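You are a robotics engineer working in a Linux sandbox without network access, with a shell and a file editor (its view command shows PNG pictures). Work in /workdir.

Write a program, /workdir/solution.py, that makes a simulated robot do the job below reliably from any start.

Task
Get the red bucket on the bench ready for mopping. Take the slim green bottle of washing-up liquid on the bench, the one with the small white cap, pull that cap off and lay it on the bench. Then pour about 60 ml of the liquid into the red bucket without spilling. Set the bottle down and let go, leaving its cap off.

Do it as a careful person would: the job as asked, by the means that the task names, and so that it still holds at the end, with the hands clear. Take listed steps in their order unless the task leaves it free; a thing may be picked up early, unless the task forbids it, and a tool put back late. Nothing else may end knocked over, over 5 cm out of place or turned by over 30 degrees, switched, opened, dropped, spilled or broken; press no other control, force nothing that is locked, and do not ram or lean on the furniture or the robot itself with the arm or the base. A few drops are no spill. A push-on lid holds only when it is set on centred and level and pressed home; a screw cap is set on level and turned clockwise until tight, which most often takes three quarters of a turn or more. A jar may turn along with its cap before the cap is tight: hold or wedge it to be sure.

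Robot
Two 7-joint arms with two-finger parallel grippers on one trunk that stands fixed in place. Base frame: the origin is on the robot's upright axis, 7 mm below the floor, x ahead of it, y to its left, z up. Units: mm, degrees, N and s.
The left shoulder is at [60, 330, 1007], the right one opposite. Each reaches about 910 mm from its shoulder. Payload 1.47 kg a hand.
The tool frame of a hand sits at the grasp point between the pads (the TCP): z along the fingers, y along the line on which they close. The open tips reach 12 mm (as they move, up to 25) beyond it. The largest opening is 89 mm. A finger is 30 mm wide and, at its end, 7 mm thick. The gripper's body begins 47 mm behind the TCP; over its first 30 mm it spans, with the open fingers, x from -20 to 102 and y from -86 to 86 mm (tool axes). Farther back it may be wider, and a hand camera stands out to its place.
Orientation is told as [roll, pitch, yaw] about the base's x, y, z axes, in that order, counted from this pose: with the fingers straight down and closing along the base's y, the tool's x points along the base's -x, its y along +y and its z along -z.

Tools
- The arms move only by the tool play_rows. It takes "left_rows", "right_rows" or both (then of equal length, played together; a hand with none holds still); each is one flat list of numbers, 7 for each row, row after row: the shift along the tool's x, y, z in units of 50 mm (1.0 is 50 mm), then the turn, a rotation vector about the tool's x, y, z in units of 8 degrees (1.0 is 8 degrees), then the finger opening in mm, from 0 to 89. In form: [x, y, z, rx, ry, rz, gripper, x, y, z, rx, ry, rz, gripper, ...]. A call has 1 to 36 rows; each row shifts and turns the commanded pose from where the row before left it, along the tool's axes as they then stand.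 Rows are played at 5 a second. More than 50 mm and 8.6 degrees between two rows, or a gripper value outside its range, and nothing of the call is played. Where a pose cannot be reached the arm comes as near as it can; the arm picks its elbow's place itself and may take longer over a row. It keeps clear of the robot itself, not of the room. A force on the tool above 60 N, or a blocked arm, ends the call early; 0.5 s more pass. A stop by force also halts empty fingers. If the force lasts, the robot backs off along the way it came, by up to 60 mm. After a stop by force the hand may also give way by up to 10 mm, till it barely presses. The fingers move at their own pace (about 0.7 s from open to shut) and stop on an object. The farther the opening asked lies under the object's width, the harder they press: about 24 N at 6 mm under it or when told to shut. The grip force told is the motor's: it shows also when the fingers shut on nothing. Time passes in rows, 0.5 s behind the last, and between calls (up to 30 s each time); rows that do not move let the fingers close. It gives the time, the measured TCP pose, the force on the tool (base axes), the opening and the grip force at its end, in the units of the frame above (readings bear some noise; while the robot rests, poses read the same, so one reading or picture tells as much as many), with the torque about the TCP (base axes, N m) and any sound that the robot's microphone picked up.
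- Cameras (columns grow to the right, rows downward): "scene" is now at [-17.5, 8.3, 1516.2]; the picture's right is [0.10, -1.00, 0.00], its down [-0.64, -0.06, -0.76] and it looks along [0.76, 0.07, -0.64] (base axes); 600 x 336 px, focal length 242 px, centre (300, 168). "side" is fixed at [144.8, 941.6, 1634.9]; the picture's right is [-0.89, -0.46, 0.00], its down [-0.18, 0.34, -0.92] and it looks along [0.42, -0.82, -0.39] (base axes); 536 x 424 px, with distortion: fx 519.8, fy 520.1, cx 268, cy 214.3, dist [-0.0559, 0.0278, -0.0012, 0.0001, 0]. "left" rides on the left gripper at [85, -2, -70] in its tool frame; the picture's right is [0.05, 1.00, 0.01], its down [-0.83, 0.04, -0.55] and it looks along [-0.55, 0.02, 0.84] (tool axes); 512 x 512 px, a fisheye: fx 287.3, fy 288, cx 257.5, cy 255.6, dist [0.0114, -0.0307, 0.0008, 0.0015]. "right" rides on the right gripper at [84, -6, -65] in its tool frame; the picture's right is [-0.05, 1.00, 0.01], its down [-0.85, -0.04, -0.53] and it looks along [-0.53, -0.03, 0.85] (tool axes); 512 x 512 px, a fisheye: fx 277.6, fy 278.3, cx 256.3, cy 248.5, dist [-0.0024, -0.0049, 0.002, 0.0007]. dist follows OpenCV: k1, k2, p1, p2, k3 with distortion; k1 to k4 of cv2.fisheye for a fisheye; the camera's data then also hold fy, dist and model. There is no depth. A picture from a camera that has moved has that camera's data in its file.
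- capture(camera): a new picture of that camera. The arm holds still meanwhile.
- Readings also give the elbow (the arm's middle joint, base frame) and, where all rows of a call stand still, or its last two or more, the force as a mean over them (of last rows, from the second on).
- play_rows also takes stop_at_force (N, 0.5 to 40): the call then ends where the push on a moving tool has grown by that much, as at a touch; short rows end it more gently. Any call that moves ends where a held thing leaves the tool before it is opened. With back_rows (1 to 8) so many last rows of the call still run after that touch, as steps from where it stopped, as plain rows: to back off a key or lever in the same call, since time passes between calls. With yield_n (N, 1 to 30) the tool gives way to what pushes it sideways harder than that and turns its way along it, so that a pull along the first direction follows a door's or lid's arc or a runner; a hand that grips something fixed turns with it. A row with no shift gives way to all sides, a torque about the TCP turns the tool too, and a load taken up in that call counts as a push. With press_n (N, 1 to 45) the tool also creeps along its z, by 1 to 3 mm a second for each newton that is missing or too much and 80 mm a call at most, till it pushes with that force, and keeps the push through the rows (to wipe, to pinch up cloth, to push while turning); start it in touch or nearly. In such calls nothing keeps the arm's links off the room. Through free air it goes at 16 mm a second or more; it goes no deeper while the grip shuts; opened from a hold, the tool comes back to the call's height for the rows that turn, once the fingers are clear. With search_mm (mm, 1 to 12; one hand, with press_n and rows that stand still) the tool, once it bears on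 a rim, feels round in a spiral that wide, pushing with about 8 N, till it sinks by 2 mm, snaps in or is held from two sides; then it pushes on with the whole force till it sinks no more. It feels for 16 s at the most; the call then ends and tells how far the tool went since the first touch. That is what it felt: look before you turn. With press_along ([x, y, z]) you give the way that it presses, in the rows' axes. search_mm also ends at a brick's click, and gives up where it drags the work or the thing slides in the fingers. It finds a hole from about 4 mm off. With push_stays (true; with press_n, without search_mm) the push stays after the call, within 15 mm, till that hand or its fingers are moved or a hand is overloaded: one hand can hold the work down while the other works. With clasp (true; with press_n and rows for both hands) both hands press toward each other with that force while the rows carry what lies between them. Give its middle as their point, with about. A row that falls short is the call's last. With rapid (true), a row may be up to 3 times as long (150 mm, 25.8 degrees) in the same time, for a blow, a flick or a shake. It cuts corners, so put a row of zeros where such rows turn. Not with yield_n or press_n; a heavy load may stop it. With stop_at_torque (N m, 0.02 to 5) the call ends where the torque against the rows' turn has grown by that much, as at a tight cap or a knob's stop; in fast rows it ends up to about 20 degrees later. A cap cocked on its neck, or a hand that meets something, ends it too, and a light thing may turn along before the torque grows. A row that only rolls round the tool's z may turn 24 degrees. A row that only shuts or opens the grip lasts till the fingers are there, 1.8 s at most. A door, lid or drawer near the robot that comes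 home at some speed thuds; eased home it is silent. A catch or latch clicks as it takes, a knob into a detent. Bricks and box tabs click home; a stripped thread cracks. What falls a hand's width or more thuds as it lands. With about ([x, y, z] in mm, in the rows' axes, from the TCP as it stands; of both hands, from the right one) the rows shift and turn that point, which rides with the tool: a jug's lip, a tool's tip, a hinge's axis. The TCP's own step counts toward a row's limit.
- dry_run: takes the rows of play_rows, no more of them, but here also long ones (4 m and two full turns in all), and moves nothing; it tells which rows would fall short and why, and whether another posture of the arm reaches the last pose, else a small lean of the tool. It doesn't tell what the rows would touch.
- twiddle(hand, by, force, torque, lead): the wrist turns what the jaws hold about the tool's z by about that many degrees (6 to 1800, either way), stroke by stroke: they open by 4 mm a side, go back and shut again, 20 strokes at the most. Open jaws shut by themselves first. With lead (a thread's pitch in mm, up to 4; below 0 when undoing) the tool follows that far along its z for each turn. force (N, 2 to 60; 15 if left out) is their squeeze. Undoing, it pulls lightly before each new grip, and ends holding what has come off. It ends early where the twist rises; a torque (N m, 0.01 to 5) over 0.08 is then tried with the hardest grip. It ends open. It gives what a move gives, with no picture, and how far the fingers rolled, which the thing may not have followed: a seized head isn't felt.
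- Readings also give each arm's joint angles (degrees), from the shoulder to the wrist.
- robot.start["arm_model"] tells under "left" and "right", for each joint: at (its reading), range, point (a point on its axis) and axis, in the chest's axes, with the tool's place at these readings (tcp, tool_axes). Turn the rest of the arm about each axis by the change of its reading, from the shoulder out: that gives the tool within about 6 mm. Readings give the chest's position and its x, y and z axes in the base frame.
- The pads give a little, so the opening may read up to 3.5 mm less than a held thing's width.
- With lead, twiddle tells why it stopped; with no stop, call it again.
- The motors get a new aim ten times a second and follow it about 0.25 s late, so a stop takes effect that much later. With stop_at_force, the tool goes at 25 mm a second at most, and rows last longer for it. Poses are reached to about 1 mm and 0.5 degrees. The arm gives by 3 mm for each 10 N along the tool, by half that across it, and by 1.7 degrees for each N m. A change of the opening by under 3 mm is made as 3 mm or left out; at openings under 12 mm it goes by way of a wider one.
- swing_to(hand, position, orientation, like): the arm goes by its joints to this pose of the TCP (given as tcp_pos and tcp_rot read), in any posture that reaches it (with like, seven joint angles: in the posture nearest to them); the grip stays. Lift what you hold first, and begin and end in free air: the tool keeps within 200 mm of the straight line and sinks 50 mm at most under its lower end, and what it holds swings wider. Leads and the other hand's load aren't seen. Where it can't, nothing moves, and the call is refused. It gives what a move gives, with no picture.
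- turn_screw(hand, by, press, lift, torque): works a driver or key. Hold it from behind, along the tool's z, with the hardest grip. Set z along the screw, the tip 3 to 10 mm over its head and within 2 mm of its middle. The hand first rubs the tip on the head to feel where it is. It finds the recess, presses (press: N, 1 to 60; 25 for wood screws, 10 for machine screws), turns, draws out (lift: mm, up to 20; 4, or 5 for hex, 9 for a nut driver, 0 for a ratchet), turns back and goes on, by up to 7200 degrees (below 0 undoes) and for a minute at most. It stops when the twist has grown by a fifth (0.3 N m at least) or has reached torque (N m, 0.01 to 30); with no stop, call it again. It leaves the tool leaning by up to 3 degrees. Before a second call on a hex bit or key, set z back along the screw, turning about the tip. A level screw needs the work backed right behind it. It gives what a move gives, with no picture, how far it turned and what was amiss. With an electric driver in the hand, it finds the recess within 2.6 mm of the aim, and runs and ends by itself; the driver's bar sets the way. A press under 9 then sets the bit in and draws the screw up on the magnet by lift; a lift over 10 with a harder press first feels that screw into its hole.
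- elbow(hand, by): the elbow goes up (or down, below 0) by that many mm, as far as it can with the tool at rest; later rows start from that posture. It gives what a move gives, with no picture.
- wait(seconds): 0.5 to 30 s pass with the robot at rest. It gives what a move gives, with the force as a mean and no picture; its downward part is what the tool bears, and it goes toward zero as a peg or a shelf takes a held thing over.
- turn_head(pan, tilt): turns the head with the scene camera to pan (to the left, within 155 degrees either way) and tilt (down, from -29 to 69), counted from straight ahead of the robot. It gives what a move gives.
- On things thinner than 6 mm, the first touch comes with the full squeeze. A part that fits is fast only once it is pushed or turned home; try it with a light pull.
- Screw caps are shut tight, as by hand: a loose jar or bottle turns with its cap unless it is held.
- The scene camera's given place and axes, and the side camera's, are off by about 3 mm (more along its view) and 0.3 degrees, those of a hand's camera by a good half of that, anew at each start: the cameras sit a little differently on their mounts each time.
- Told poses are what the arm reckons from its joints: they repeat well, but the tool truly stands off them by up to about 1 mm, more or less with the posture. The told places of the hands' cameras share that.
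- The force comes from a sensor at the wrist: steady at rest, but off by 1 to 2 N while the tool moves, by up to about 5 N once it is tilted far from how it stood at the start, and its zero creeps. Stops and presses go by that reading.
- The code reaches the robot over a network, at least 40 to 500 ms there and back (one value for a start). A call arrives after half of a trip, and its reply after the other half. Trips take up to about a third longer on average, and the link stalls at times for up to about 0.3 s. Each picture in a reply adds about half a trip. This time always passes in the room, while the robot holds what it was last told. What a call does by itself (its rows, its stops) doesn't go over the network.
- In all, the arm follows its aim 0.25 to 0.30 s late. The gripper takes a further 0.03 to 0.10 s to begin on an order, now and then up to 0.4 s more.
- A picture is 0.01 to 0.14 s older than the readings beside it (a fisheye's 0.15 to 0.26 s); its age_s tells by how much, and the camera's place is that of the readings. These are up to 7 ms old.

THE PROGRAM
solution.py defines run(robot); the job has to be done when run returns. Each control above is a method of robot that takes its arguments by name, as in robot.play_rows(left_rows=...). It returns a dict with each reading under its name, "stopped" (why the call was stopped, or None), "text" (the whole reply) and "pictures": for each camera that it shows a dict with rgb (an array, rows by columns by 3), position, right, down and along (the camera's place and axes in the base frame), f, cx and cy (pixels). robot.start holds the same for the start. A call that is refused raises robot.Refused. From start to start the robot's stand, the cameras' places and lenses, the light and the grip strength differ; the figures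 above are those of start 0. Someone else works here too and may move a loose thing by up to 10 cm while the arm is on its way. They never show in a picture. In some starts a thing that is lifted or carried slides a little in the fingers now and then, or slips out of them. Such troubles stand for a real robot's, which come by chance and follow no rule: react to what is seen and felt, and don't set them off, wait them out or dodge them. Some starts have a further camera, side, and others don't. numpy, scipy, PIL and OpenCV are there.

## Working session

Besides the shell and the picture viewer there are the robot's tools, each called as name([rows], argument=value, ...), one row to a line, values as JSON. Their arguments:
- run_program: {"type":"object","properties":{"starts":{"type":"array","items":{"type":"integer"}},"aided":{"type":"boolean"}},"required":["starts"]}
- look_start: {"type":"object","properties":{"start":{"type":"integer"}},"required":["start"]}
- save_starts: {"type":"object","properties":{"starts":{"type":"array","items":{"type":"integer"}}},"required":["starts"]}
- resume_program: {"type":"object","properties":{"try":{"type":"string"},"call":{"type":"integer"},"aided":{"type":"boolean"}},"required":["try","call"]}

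Start 0 reads:
time: 0.0
left_tcp_pos: [284.8, 147.5, 1297.5]
left_tcp_rot: [0.0, 0.0, 0.1]
left_force: [0.0, 0.0, 0.0]
left_wrist_torque: [0.0, 0.0, 0.0]
left_width: 88.9
left_finger_force: 0.1
left_joint angles: [50.5, -18.2, -7.2, 77.0, -2.6, 121.1, -137.7]
left_elbow: [38.0, 366.1, 1301.9]
right_tcp_pos: [309.9, -82.4, 1324.4]
right_tcp_rot: [0.0, 0.1, 0.2]
right_force: [0.0, 0.0, 0.0]
right_wrist_torque: [0.0, 0.0, 0.0]
right_width: 88.9
right_finger_force: 0.0
right_joint angles: [30.0, 0.2, 14.7, 51.9, 0.0, 128.0, -135.4]
right_elbow: [98.1, -293.0, 1300.0]
chest position: [0.1, -0.0, 1007.0]
chest axes: [[1.0, 0.0004, 0.0], [-0.0004, 1.0, 0.0], [0.0, 0.0, 1.0]]
head pan, tilt: [5.6, 40.1]
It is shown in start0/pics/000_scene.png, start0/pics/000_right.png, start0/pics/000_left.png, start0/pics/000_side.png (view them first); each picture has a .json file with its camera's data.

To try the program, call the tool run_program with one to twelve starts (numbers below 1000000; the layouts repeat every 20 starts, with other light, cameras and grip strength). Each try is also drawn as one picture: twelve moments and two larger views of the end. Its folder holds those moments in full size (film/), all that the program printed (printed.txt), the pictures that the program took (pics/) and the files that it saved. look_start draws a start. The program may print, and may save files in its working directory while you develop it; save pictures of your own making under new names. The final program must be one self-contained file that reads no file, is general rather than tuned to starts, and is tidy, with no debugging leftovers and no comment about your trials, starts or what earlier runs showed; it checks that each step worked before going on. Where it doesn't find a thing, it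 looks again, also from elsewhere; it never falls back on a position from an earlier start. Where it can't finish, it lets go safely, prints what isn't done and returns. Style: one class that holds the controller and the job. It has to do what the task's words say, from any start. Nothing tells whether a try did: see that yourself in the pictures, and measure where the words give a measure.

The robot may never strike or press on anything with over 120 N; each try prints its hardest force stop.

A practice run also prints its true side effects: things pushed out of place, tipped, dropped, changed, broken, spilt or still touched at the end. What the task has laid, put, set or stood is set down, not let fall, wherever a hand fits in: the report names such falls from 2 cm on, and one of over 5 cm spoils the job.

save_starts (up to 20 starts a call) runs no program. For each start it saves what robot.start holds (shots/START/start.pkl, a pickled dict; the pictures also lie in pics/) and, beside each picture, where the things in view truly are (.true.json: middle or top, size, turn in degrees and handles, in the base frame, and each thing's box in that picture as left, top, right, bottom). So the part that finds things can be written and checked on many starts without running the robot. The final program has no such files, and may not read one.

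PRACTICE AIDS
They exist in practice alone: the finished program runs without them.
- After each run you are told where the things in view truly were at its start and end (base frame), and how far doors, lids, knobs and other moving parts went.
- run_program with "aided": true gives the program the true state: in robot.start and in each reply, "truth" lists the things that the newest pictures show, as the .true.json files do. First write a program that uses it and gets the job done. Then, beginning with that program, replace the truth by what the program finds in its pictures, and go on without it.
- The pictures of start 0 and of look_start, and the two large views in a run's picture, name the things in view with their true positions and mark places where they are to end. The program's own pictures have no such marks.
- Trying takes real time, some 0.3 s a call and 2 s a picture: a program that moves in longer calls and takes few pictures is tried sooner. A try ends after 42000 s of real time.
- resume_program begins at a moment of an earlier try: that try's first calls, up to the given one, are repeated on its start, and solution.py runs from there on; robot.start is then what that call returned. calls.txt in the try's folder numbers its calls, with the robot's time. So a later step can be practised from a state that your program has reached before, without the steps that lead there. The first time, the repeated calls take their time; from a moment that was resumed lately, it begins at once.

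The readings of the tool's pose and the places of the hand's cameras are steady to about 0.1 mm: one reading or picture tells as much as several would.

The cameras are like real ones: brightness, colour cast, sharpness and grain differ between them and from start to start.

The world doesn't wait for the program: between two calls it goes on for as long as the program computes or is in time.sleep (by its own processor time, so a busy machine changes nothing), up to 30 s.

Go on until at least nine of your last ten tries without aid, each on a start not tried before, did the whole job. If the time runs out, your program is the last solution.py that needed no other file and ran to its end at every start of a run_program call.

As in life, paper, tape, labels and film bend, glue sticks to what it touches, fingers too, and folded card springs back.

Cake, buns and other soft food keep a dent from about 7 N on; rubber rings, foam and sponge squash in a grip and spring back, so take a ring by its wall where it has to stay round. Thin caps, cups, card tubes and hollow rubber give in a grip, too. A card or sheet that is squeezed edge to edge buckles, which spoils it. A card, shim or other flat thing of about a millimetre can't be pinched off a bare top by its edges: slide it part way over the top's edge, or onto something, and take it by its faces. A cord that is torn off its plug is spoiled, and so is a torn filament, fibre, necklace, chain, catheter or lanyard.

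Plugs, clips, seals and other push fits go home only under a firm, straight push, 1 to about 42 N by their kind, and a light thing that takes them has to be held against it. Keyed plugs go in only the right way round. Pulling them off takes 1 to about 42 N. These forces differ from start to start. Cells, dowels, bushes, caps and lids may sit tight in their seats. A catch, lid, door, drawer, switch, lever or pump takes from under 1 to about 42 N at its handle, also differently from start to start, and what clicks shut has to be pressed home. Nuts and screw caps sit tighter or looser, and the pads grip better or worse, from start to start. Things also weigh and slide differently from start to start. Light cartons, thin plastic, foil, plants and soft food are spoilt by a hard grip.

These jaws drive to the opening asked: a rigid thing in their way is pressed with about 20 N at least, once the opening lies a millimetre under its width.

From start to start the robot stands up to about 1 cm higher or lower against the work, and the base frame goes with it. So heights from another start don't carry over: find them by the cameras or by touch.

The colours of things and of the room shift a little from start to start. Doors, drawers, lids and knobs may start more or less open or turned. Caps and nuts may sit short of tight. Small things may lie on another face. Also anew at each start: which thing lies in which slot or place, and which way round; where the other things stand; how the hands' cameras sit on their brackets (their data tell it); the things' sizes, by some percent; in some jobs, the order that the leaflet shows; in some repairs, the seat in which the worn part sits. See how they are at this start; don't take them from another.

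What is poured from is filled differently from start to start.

```bash
cd /workdir; ls -laR . | head -50; cat start0/pics/*.json; nproc; free -g; python3 -c "import cv2, scipy, numpy, sys; print(cv2.__version__, scipy.__version__, numpy.__version__, sys.version)"
```

```text
.:
total 16
drwxr-xr-x  4 agent agent 4096 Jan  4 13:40 .
drwxr-xr-x 22 root  root  4096 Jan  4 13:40 ..
drwxr-xr-x  2 agent agent 4096 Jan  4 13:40 pics
drwxr-xr-x  3 agent agent 4096 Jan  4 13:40 start0

./pics:
total 8
drwxr-xr-x 2 agent agent 4096 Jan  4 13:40 .
drwxr-xr-x 4 agent agent 4096 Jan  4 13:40 ..

./start0:
total 12
drwxr-xr-x 3 agent agent 4096 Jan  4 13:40 .
drwxr-xr-x 4 agent agent 4096 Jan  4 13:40 ..
drwxr-xr-x 2 agent agent 4096 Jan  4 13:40 pics

./start0/pics:
total 1384
drwxr-xr-x 2 agent agent   4096 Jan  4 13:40 .
drwxr-xr-x 3 agent agent   4096 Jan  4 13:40 ..
-rw-r--r-- 1 agent agent    268 Jan  1  1970 000_left.json
-rw-r--r-- 1 agent agent 377473 Jan  1  1970 000_left.png
-rw-r--r-- 1 agent agent    274 Jan  1  1970 000_right.json
-rw-r--r-- 1 agent agent 363135 Jan  1  1970 000_right.png
-rw-r--r-- 1 agent agent    193 Jan  1  1970 000_scene.json
-rw-r--r-- 1 agent agent 359571 Jan  1  1970 000_scene.png
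-rw-r--r-- 1 agent agent    276 Jan  1  1970 000_side.json
-rw-r--r-- 1 agent agent 283420 Jan  1  1970 000_side.png
{"position": [199.5, 147.1, 1368.3], "right": [-0.0474, 0.9988, -0.0084], "down": [0.834, 0.0442, 0.55], "along": [0.5498, 0.019, -0.8351], "f": 287.3, "cx": 257.5, "cy": 255.6, "fy": 288.0, "dist": [0.0114, -0.0307, 0.0008, 0.0015], "model": "fisheye", "age_s": 0.25}{"position": [225.3, -88.9, 1389.2], "right": [0.0427, 0.9991, -0.0058], "down": [0.8492, -0.0332, 0.5269], "along": [0.5263, -0.0275, -0.8499], "f": 277.6, "cx": 256.3, "cy": 248.5, "fy": 278.3, "dist": [-0.0024, -0.0049, 0.002, 0.0007], "model": "fisheye", "age_s": 0.174}{"position": [-17.5, 8.3, 1516.2], "right": [0.0976, -0.9952, 0.0], "down": [-0.6414, -0.0629, -0.7646], "along": [0.761, 0.0747, -0.6445], "f": 242.5, "cx": 300.0, "cy": 168.0, "age_s": 0.028}{"position": [144.8, 941.6, 1634.9], "right": [-0.8881, -0.4597, 0.0], "down": [-0.1774, 0.3427, -0.9225], "along": [0.4241, -0.8193, -0.3859], "f": 519.8, "cx": 268.0, "cy": 214.3, "fy": 520.1, "dist": [-0.0559, 0.0278, -0.0012, 0.0001, 0], "model": "radial", "age_s": 0.036}2
               total        used        free      shared  buff/cache   available
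Mem:               3           0           3           0           0           3
Swap:              0           0           0
4.12.0 1.16.1 2.3.5 3.13.15 (main, Aug  5 2026, 12:25:43) [GCC 15.3.0]
```

View /workdir/start0/pics/000_scene.png

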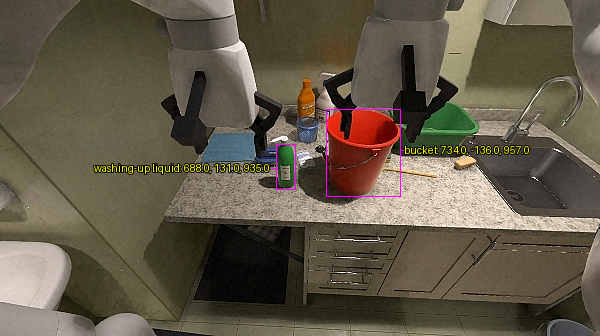

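View /workdir/start0/pics/000_right.png

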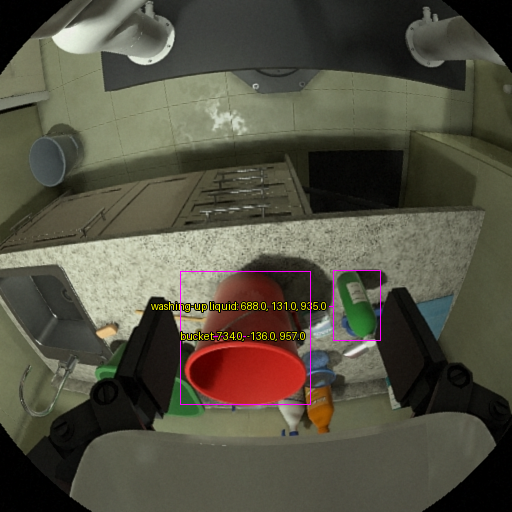

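View /workdir/start0/pics/000_left.png

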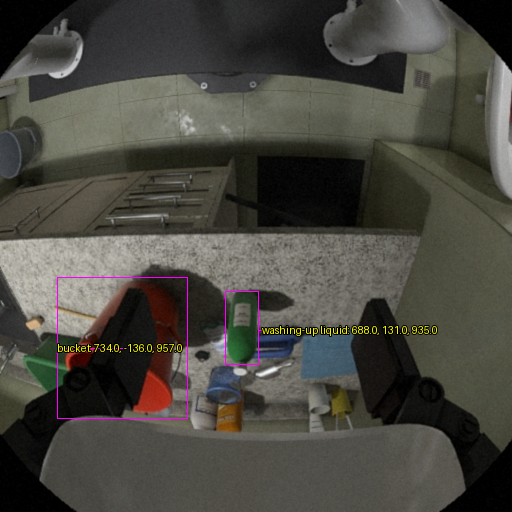

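View /workdir/start0/pics/000_side.png

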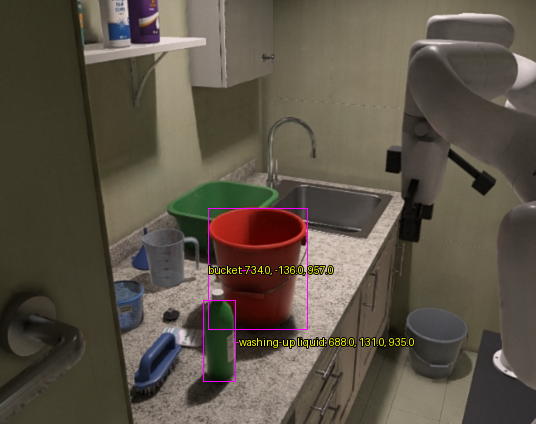

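save_starts(starts=[0,1,2,3,4,5,6,7,8,9,10,11,12,13,14,15,16,17,18,19])

```text
shots/0: start.pkl, pics/000_scene.true.json, pics/000_right.true.json, pics/000_left.true.json, pics/000_side.true.json
shots/1: start.pkl, pics/000_scene.true.json, pics/000_right.true.json, pics/000_left.true.json, pics/000_side.true.json
shots/2: start.pkl, pics/000_scene.true.json, pics/000_right.true.json, pics/000_left.true.json, pics/000_side.true.json
shots/3: start.pkl, pics/000_scene.true.json, pics/000_right.true.json, pics/000_left.true.json, pics/000_side.true.json
shots/4: start.pkl, pics/000_scene.true.json, pics/000_right.true.json, pics/000_left.true.json, pics/000_side.true.json
shots/5: start.pkl, pics/000_scene.true.json, pics/000_right.true.json, pics/000_left.true.json, pics/000_side.true.json
shots/6: start.pkl, pics/000_scene.true.json, pics/000_right.true.json, pics/000_left.true.json, pics/000_side.true.json
shots/7: start.pkl, pics/000_scene.true.json, pics/000_right.true.json, pics/000_left.true.json, pics/000_side.true.json
shots/8: start.pkl, pics/000_scene.true.json, pics/000_right.true.json, pics/000_left.true.json, pics/000_side.true.json
shots/9: start.pkl, pics/000_scene.true.json, pics/000_right.true.json, pics/000_left.true.json, pics/000_side.true.json
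shots/10: start.pkl, pics/000_scene.true.json, pics/000_right.true.json, pics/000_left.true.json, pics/000_side.true.json
shots/11: start.pkl, pics/000_scene.true.json, pics/000_right.true.json, pics/000_left.true.json, pics/000_side.true.json
shots/12: start.pkl, pics/000_scene.true.json, pics/000_right.true.json, pics/000_left.true.json, pics/000_side.true.json
shots/13: start.pkl, pics/000_scene.true.json, pics/000_right.true.json, pics/000_left.true.json, pics/000_side.true.json
shots/14: start.pkl, pics/000_scene.true.json, pics/000_right.true.json, pics/000_left.true.json, pics/000_side.true.json
shots/15: start.pkl, pics/000_scene.true.json, pics/000_right.true.json, pics/000_left.true.json, pics/000_side.true.json
shots/16: start.pkl, pics/000_scene.true.json, pics/000_right.true.json, pics/000_left.true.json, pics/000_side.true.json
shots/17: start.pkl, pics/000_scene.true.json, pics/000_right.true.json, pics/000_left.true.json, pics/000_side.true.json
shots/18: start.pkl, pics/000_scene.true.json, pics/000_right.true.json, pics/000_left.true.json, pics/000_side.true.json
shots/19: start.pkl, pics/000_scene.true.json, pics/000_right.true.json, pics/000_left.true.json, pics/000_side.true.json
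```

```bash
cd /workdir; ls shots/0 shots/0/pics; cat shots/0/pics/000_scene.true.json; echo; cat shots/0/pics/000_side.true.json; echo; python3 -c "
import pickle
s=pickle.load(open('shots/0/start.pkl','rb'))
for k,v in s.items():
    if k=='pictures':
        for c,p in v.items(): print(c,{a:(b if a!='rgb' else b.shape) for a,b in p.items()})
    else: print(k,':',v)
"
```

```text
shots/0:
pics
start.pkl

shots/0/pics:
000_left.json
000_left.png
000_left.true.json
000_right.json
000_right.png
000_right.true.json
000_scene.json
000_scene.png
000_scene.true.json
000_side.json
000_side.png
000_side.true.json
{"time_s": 0.0, "things": [{"name": "washing-up liquid", "centre": [688.0, 131.0, 935.0], "size": [66.0, 66.0, 216.0], "yaw": 5.0, "tilt": 0, "foot_top_z": [827.0, 1043.0], "box": [276, 144, 295, 189]}, {"name": "bucket", "centre": [734.0, -136.0, 957.0], "size": [258.0, 240.0, 260.0], "yaw": 16.0, "tilt": 0, "foot_top_z": [827.0, 1087.0], "box": [326, 109, 400, 196]}]}
{"time_s": 0.0, "things": [{"name": "washing-up liquid", "centre": [688.0, 131.0, 935.0], "size": [66.0, 66.0, 216.0], "yaw": 5.0, "tilt": 0, "foot_top_z": [827.0, 1043.0], "box": [203, 300, 235, 381]}, {"name": "bucket", "centre": [734.0, -136.0, 957.0], "size": [258.0, 240.0, 260.0], "yaw": 16.0, "tilt": 0, "foot_top_z": [827.0, 1087.0], "box": [208, 208, 307, 329]}]}
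stopped : None
text : time: 0.0
left_tcp_pos: [284.8, 147.5, 1297.5]
left_tcp_rot: [0.0, 0.0, 0.1]
left_force: [0.0, 0.0, 0.0]
left_wrist_torque: [0.0, 0.0, 0.0]
left_width: 88.9
left_finger_force: 0.1
left_joint angles: [50.5, -18.2, -7.2, 77.0, -2.6, 121.1, -137.7]
left_elbow: [38.0, 366.1, 1301.9]
right_tcp_pos: [309.9, -82.4, 1324.4]
right_tcp_rot: [0.0, 0.1, 0.2]
right_force: [0.0, 0.0, 0.0]
right_wrist_torque: [0.0, 0.0, 0.0]
right_width: 88.9
right_finger_force: 0.0
right_joint angles: [30.0, 0.2, 14.7, 51.9, 0.0, 128.0, -135.4]
right_elbow: [98.1, -293.0, 1300.0]
chest position: [0.1, -0.0, 1007.0]
chest axes: [[1.0, 0.0004, 0.0], [-0.0004, 1.0, 0.0], [0.0, 0.0, 1.0]]
head pan, tilt: [5.6, 40.1]
time : 0.0
left_tcp_pos : [284.8, 147.5, 1297.5]
left_tcp_rot : [0.0, 0.0, 0.1]
left_force : [0.0, 0.0, 0.0]
left_wrist_torque : [0.0, 0.0, 0.0]
left_width : 88.9
left_finger_force : 0.1
left_joint angles : [50.5, -18.2, -7.2, 77.0, -2.6, 121.1, -137.7]
left_elbow : [38.0, 366.1, 1301.9]
right_tcp_pos : [309.9, -82.4, 1324.4]
right_tcp_rot : [0.0, 0.1, 0.2]
right_force : [0.0, 0.0, 0.0]
right_wrist_torque : [0.0, 0.0, 0.0]
right_width : 88.9
right_finger_force : 0.0
right_joint angles : [30.0, 0.2, 14.7, 51.9, 0.0, 128.0, -135.4]
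right_elbow : [98.1, -293.0, 1300.0]
chest position : [0.1, -0.0, 1007.0]
chest axes : [[1.0, 0.0004, 0.0], [-0.0004, 1.0, 0.0], [0.0, 0.0, 1.0]]
head pan, tilt : [5.6, 40.1]
scene {'position': array([ -17.5,    8.3, 1516.2]), 'right': array([ 0.0976, -0.9952,  0.    ]), 'down': array([-0.6414, -0.0629, -0.7646]), 'along': array([ 0.761 ,  0.0747, -0.6445]), 'f': 242.5, 'cx': 300.0, 'cy': 168.0, 'age_s': 0.028, 'rgb': (336, 600, 3)}
right {'position': array([ 225.3,  -88.9, 1389.2]), 'right': array([ 0.0427,  0.9991, -0.0058]), 'down': array([ 0.8492, -0.0332,  0.5269]), 'along': array([ 0.5263, -0.0275, -0.8499]), 'f': 277.6, 'cx': 256.3, 'cy': 248.5, 'fy': 278.3, 'dist': array([-0.0024, -0.0049,  0.002 ,  0.0007]), 'model': 'fisheye', 'age_s': 0.174, 'rgb': (512, 512, 3)}
left {'position': array([ 199.5,  147.1, 1368.3]), 'right': array([-0.0474,  0.9988, -0.0084]), 'down': array([0.834 , 0.0442, 0.55  ]), 'along': array([ 0.5498,  0.019 , -0.8351]), 'f': 287.3, 'cx': 257.5, 'cy': 255.6, 'fy': 288.0, 'dist': array([ 0.0114, -0.0307,  0.0008,  0.0015]), 'model': 'fisheye', 'age_s': 0.25, 'rgb': (512, 512, 3)}
side {'position': array([ 144.8,  941.6, 1634.9]), 'right': array([-0.8881, -0.4597,  0.    ]), 'down': array([-0.1774,  0.3427, -0.9225]), 'along': array([ 0.4241, -0.8193, -0.3859]), 'f': 519.8, 'cx': 268.0, 'cy': 214.3, 'fy': 520.1, 'dist': array([-0.0559,  0.0278, -0.0012,  0.0001,  0.    ]), 'model': 'radial', 'age_s': 0.036, 'rgb': (424, 536, 3)}
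arm_model : {'left': {'at': [50.45, -18.15, -7.17, 76.96, -2.65, 121.06, -137.66], 'range': [[-175.0, 175.0], [-116.0, 118.0], [-175.0, 175.0], [-3.0, 181.0], [-175.0, 175.0], [-95.0, 178.0], [-175.0, 175.0]], 'point': [[60.0, 330.0, 0.0], [60.0, 330.0, 0.0], [1.9, 400.4, 278.4], [38.4, 366.4, 294.6], [228.4, 198.4, 537.6], [228.4, 198.4, 537.6], [284.6, 147.3, 440.6]], 'axis': [[0.0, 0.0, -1.0], [0.7711, 0.6367, 0.0], [0.1984, -0.2402, -0.9502], [0.6896, 0.7232, -0.0389], [-0.6338, 0.5766, -0.5156], [0.6726, 0.74, 0.0007], [-0.0002, -0.0007, 1.0]], 'slides': [False, False, False, False, False, False, False], 'tcp': [284.6, 147.4, 290.8], 'tool_axes': [[-1.0, -0.0012, -0.0002], [-0.0012, 1.0, 0.0007], [0.0002, 0.0007, -1.0]]}, 'right': {'at': [30.03, 0.17, 14.74, 51.94, 0.0, 127.97, -135.36], 'range': [[-175.0, 175.0], [-116.0, 118.0], [-175.0, 175.0], [-3.0, 181.0], [-175.0, 175.0], [-95.0, 178.0], [-175.0, 175.0]], 'point': [[60.0, -330.0, 0.0], [60.0, -330.0, 0.0], [60.7, -329.6, 293.0], [98.0, -292.6, 292.9], [256.2, -135.9, 564.4], [256.2, -135.9, 564.4], [310.1, -82.5, 467.3]], 'axis': [[0.0, 0.0, 1.0], [-0.5005, 0.8658, 0.0], [0.0025, 0.0015, 1.0], [-0.7042, 0.71, 0.0007], [0.5606, 0.5554, 0.6142], [-0.7042, 0.71, 0.0008], [-0.0014, -0.0003, -1.0]], 'slides': [False, False, False, False, False, False, False], 'tcp': [309.9, -82.5, 317.5], 'tool_axes': [[-1.0, -0.0022, 0.0014], [-0.0022, 1.0, -0.0003], [-0.0014, -0.0003, -1.0]]}}
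```

```bash
cd /workdir; python3 -c "
import pickle,json,numpy as np
from PIL import Image
ims=[];sd=[]
for i in range(20):
    s=pickle.load(open(f'shots/{i}/start.pkl','rb'))
    t={}
    for c in ['scene','left','right','side']:
        for th in json.load(open(f'shots/{i}/pics/000_{c}.true.json'))['things']: t[th['name']]=th
    print(i,s['left_tcp_pos'],s['right_tcp_pos'],s['head pan, tilt'],s['chest position'])
    for k,th in t.items(): print('    ',k,th['centre'],th['size'],th['yaw'],th['foot_top_z'])
    print('    ',[(c,p['rgb'].shape,p['f']) for c,p in s['pictures'].items()], s['pictures']['side']['position'])
    ims.append(s['pictures']['scene']['rgb']);sd.append(np.array(Image.fromarray(s['pictures']['side']['rgb']).resize((536,424))))
for k in range(2):
    Image.fromarray(np.vstack([np.hstack(ims[k*10+r*2:k*10+r*2+2]) for r in range(5)])).save(f'pics/m{k}.png')
Image.fromarray(np.vstack([np.hstack(sd[r*4:r*4+4]) for r in range(5)])).save(f'pics/ms.png')
"
```

```text
0 [284.8, 147.5, 1297.5] [309.9, -82.4, 1324.4] [5.6, 40.1] [0.1, -0.0, 1007.0]
     washing-up liquid [688.0, 131.0, 935.0] [66.0, 66.0, 216.0] 5.0 [827.0, 1043.0]
     bucket [734.0, -136.0, 957.0] [258.0, 240.0, 260.0] 16.0 [827.0, 1087.0]
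     [('scene', (336, 600, 3), 242.5), ('right', (512, 512, 3), 277.6), ('left', (512, 512, 3), 287.3), ('side', (424, 536, 3), 519.8)] [ 144.8  941.6 1634.9]
1 [288.6, 137.4, 1282.1] [307.4, -90.1, 1280.8] [-3.4, 39.6] [-0.1, 0.0, 1006.9]
     washing-up liquid [680.0, 109.0, 918.0] [66.0, 66.0, 216.0] 7.0 [810.0, 1026.0]
     bucket [698.0, -188.0, 941.0] [258.0, 240.0, 260.0] -2.0 [810.0, 1071.0]
     [('scene', (336, 600, 3), 259.8), ('right', (512, 512, 3), 276.0), ('left', (512, 512, 3), 277.1), ('side', (424, 536, 3), 478.1)] [1100.8  505.  1327.3]
2 [301.4, 108.7, 1283.8] [291.1, -133.3, 1307.6] [4.6, 31.6] [-0.0, 0.0, 1006.9]
     washing-up liquid [701.0, 97.0, 921.0] [66.0, 66.0, 216.0] 1.0 [813.0, 1029.0]
     bucket [722.0, -169.0, 943.0] [258.0, 240.0, 260.0] 9.0 [813.0, 1073.0]
     [('scene', (336, 600, 3), 267.4), ('right', (512, 512, 3), 287.8), ('left', (512, 512, 3), 273.0), ('side', (424, 536, 3), 422.7)] [1031.8  549.4 1409.1]
3 [276.4, 162.2, 1293.2] [389.9, -35.7, 1292.9] [6.2, 29.3] [0.1, -0.1, 1007.0]
     washing-up liquid [675.0, 213.0, 930.0] [66.0, 66.0, 216.0] -8.0 [822.0, 1038.0]
     bucket [754.0, -33.0, 952.0] [258.0, 240.0, 260.0] 15.0 [822.0, 1082.0]
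     [('scene', (336, 600, 3), 201.4), ('right', (512, 512, 3), 276.4), ('left', (512, 512, 3), 267.7), ('side', (424, 536, 3), 512.8)] [ 238.  -681.4 1351.3]
4 [249.1, 201.4, 1338.7] [310.9, -77.0, 1280.7] [-6.1, 42.7] [0.2, 0.0, 1006.9]
     washing-up liquid [649.0, 196.0, 918.0] [66.0, 66.0, 216.0] 6.0 [810.0, 1026.0]
     bucket [729.0, -63.0, 940.0] [258.0, 240.0, 260.0] 24.0 [810.0, 1070.0]
     [('scene', (336, 600, 3), 262.0), ('right', (512, 512, 3), 284.4), ('left', (512, 512, 3), 280.1), ('side', (424, 536, 3), 530.2)] [  -57.9 -1026.7  1348.8]
5 [265.8, 178.5, 1300.0] [302.7, -104.6, 1299.9] [-6.7, 35.6] [0.1, 0.1, 1006.9]
     washing-up liquid [741.0, 144.0, 937.0] [66.0, 66.0, 216.0] -4.0 [829.0, 1045.0]
     bucket [777.0, -100.0, 959.0] [258.0, 240.0, 260.0] 11.0 [829.0, 1089.0]
     [('scene', (336, 600, 3), 270.7), ('right', (512, 512, 3), 262.8), ('left', (512, 512, 3), 288.5), ('side', (424, 536, 3), 528.4)] [ 181.6 -745.9 1410.4]
6 [275.4, 165.6, 1316.1] [388.3, -49.4, 1284.0] [9.2, 31.4] [0.1, -0.1, 1007.1]
     washing-up liquid [697.0, 214.0, 921.0] [66.0, 66.0, 216.0] 16.0 [813.0, 1029.0]
     bucket [749.0, -63.0, 943.0] [258.0, 240.0, 260.0] 5.0 [813.0, 1073.0]
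     [('scene', (336, 600, 3), 236.4), ('right', (512, 512, 3), 279.3), ('left', (512, 512, 3), 256.1), ('side', (424, 536, 3), 466.0)] [ 158.1  657.9 1469.7]
7 [274.3, 165.3, 1285.3] [304.0, -100.9, 1285.0] [9.2, 39.2] [0.1, -0.1, 1007.0]
     washing-up liquid [691.0, 159.0, 922.0] [66.0, 66.0, 216.0] 10.0 [814.0, 1030.0]
     bucket [726.0, -84.0, 944.0] [258.0, 240.0, 260.0] 6.0 [814.0, 1075.0]
     [('scene', (336, 600, 3), 252.7), ('right', (512, 512, 3), 265.2), ('left', (512, 512, 3), 287.8), ('side', (424, 536, 3), 557.3)] [  -6.9  945.  1496.2]
8 [285.0, 146.3, 1287.1] [314.0, -67.4, 1315.6] [-12.2, 45.5] [-0.0, 0.1, 1007.0]
     washing-up liquid [672.0, 127.0, 924.0] [66.0, 66.0, 216.0] 1.0 [816.0, 1032.0]
     bucket [755.0, -117.0, 946.0] [258.0, 240.0, 260.0] -11.0 [816.0, 1076.0]
     [('scene', (336, 600, 3), 209.8), ('right', (512, 512, 3), 260.7), ('left', (512, 512, 3), 273.2), ('side', (424, 536, 3), 520.5)] [ 545.  -853.4 1433. ]
9 [278.9, 157.4, 1282.3] [312.9, -69.1, 1282.4] [-0.9, 33.1] [0.2, -0.1, 1006.8]
     washing-up liquid [683.0, 156.0, 919.0] [66.0, 66.0, 216.0] -12.0 [811.0, 1027.0]
     bucket [745.0, -79.0, 941.0] [258.0, 240.0, 260.0] 13.0 [811.0, 1072.0]
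     [('scene', (336, 600, 3), 223.4), ('right', (512, 512, 3), 271.0), ('left', (512, 512, 3), 292.4), ('side', (424, 536, 3), 443.9)] [ 996.6  629.5 1473.3]
10 [275.1, 164.1, 1283.9] [298.5, -116.4, 1283.5] [3.1, 34.5] [0.2, -0.1, 1007.0]
     washing-up liquid [712.0, 124.0, 921.0] [66.0, 66.0, 216.0] -7.0 [813.0, 1029.0]
     bucket [769.0, -119.0, 943.0] [258.0, 240.0, 260.0] 5.0 [813.0, 1073.0]
     [('scene', (336, 600, 3), 224.1), ('right', (512, 512, 3), 277.4), ('left', (512, 512, 3), 269.6), ('side', (424, 536, 3), 468.7)] [1060.3  595.  1470.9]
11 [310.7, 77.6, 1290.8] [298.1, -117.9, 1290.5] [-11.3, 39.4] [-0.1, 0.0, 1007.2]
     washing-up liquid [679.0, 20.0, 928.0] [66.0, 66.0, 216.0] -11.0 [820.0, 1036.0]
     bucket [732.0, -232.0, 950.0] [258.0, 240.0, 260.0] -10.0 [820.0, 1080.0]
     [('scene', (336, 600, 3), 257.6), ('right', (512, 512, 3), 275.0), ('left', (512, 512, 3), 261.8), ('side', (424, 536, 3), 491.1)] [1105.5  452.4 1405.1]
12 [287.9, 140.9, 1323.7] [300.2, -113.0, 1284.0] [-12.2, 39.4] [-0.0, 0.0, 1007.1]
     washing-up liquid [708.0, 143.0, 921.0] [66.0, 66.0, 216.0] 17.0 [813.0, 1029.0]
     bucket [738.0, -105.0, 943.0] [258.0, 240.0, 260.0] 17.0 [813.0, 1073.0]
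     [('scene', (336, 600, 3), 267.5), ('right', (512, 512, 3), 283.8), ('left', (512, 512, 3), 285.0), ('side', (424, 536, 3), 487.4)] [ 121.8  609.2 1402.8]
13 [286.1, 144.2, 1283.4] [281.8, -152.7, 1283.4] [-11.7, 33.6] [-0.1, 0.0, 1006.9]
     washing-up liquid [690.0, 50.0, 920.0] [66.0, 66.0, 216.0] -12.0 [812.0, 1028.0]
     bucket [697.0, -218.0, 942.0] [258.0, 240.0, 260.0] 6.0 [812.0, 1073.0]
     [('scene', (336, 600, 3), 234.9), ('right', (512, 512, 3), 266.2), ('left', (512, 512, 3), 273.2), ('side', (424, 536, 3), 448.6)] [1061.2  508.7 1432.6]
14 [284.1, 148.7, 1293.0] [308.3, -85.9, 1292.9] [-10.0, 32.4] [0.0, -0.1, 1006.9]
     washing-up liquid [663.0, 124.0, 930.0] [66.0, 66.0, 216.0] 17.0 [822.0, 1038.0]
     bucket [710.0, -155.0, 952.0] [258.0, 240.0, 260.0] 16.0 [822.0, 1082.0]
     [('scene', (336, 600, 3), 218.0), ('right', (512, 512, 3), 264.3), ('left', (512, 512, 3), 274.1), ('side', (424, 536, 3), 436.1)] [1020.2  588.8 1427.3]
15 [302.6, 104.8, 1299.4] [283.8, -148.6, 1300.2] [-7.5, 32.2] [-0.1, -0.1, 1007.1]
     washing-up liquid [728.0, 50.0, 937.0] [66.0, 66.0, 216.0] -13.0 [829.0, 1045.0]
     bucket [721.0, -193.0, 959.0] [258.0, 240.0, 260.0] -7.0 [829.0, 1090.0]
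     [('scene', (336, 600, 3), 273.9), ('right', (512, 512, 3), 272.9), ('left', (512, 512, 3), 281.6), ('side', (424, 536, 3), 429.2)] [1078.7  489.1 1415. ]
16 [256.7, 191.8, 1320.8] [312.6, -70.3, 1291.9] [7.6, 46.2] [0.2, 0.3, 1006.9]
     washing-up liquid [658.0, 210.0, 929.0] [66.0, 66.0, 216.0] 16.0 [821.0, 1037.0]
     bucket [714.0, -50.0, 952.0] [258.0, 240.0, 260.0] 19.0 [821.0, 1082.0]
     [('scene', (336, 600, 3), 208.1), ('right', (512, 512, 3), 288.5), ('left', (512, 512, 3), 278.5), ('side', (424, 536, 3), 497.0)] [ 275.4 -749.  1318.2]
17 [295.7, 124.3, 1295.9] [308.5, -87.1, 1295.7] [-14.4, 34.5] [0.1, -0.1, 1007.1]
     washing-up liquid [676.0, 124.0, 933.0] [66.0, 66.0, 216.0] 13.0 [825.0, 1041.0]
     bucket [712.0, -175.0, 955.0] [258.0, 240.0, 260.0] -16.0 [825.0, 1085.0]
     [('scene', (336, 600, 3), 246.3), ('right', (512, 512, 3), 282.7), ('left', (512, 512, 3), 263.9), ('side', (424, 536, 3), 540.9)] [ 127.2  979.2 1379. ]
18 [302.7, 104.5, 1319.3] [295.4, -123.9, 1322.8] [-15.0, 41.1] [0.2, 0.1, 1006.9]
     washing-up liquid [726.0, 31.0, 929.0] [66.0, 66.0, 216.0] 5.0 [821.0, 1037.0]
     bucket [718.0, -218.0, 951.0] [258.0, 240.0, 260.0] -3.0 [821.0, 1082.0]
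     [('scene', (336, 600, 3), 271.2), ('right', (512, 512, 3), 282.2), ('left', (512, 512, 3), 274.4), ('side', (424, 536, 3), 442.9)] [1059.   507.3 1407.1]
19 [288.2, 139.7, 1286.1] [313.8, -65.8, 1285.4] [-10.7, 40.3] [0.2, -0.0, 1007.0]
     washing-up liquid [691.0, 143.0, 923.0] [66.0, 66.0, 216.0] 13.0 [815.0, 1031.0]
     bucket [708.0, -127.0, 945.0] [258.0, 240.0, 260.0] -16.0 [815.0, 1076.0]
     [('scene', (336, 600, 3), 226.8), ('right', (512, 512, 3), 276.9), ('left', (512, 512, 3), 300.8), ('side', (424, 536, 3), 488.5)] [ 126.  -712.1 1337.9]
```

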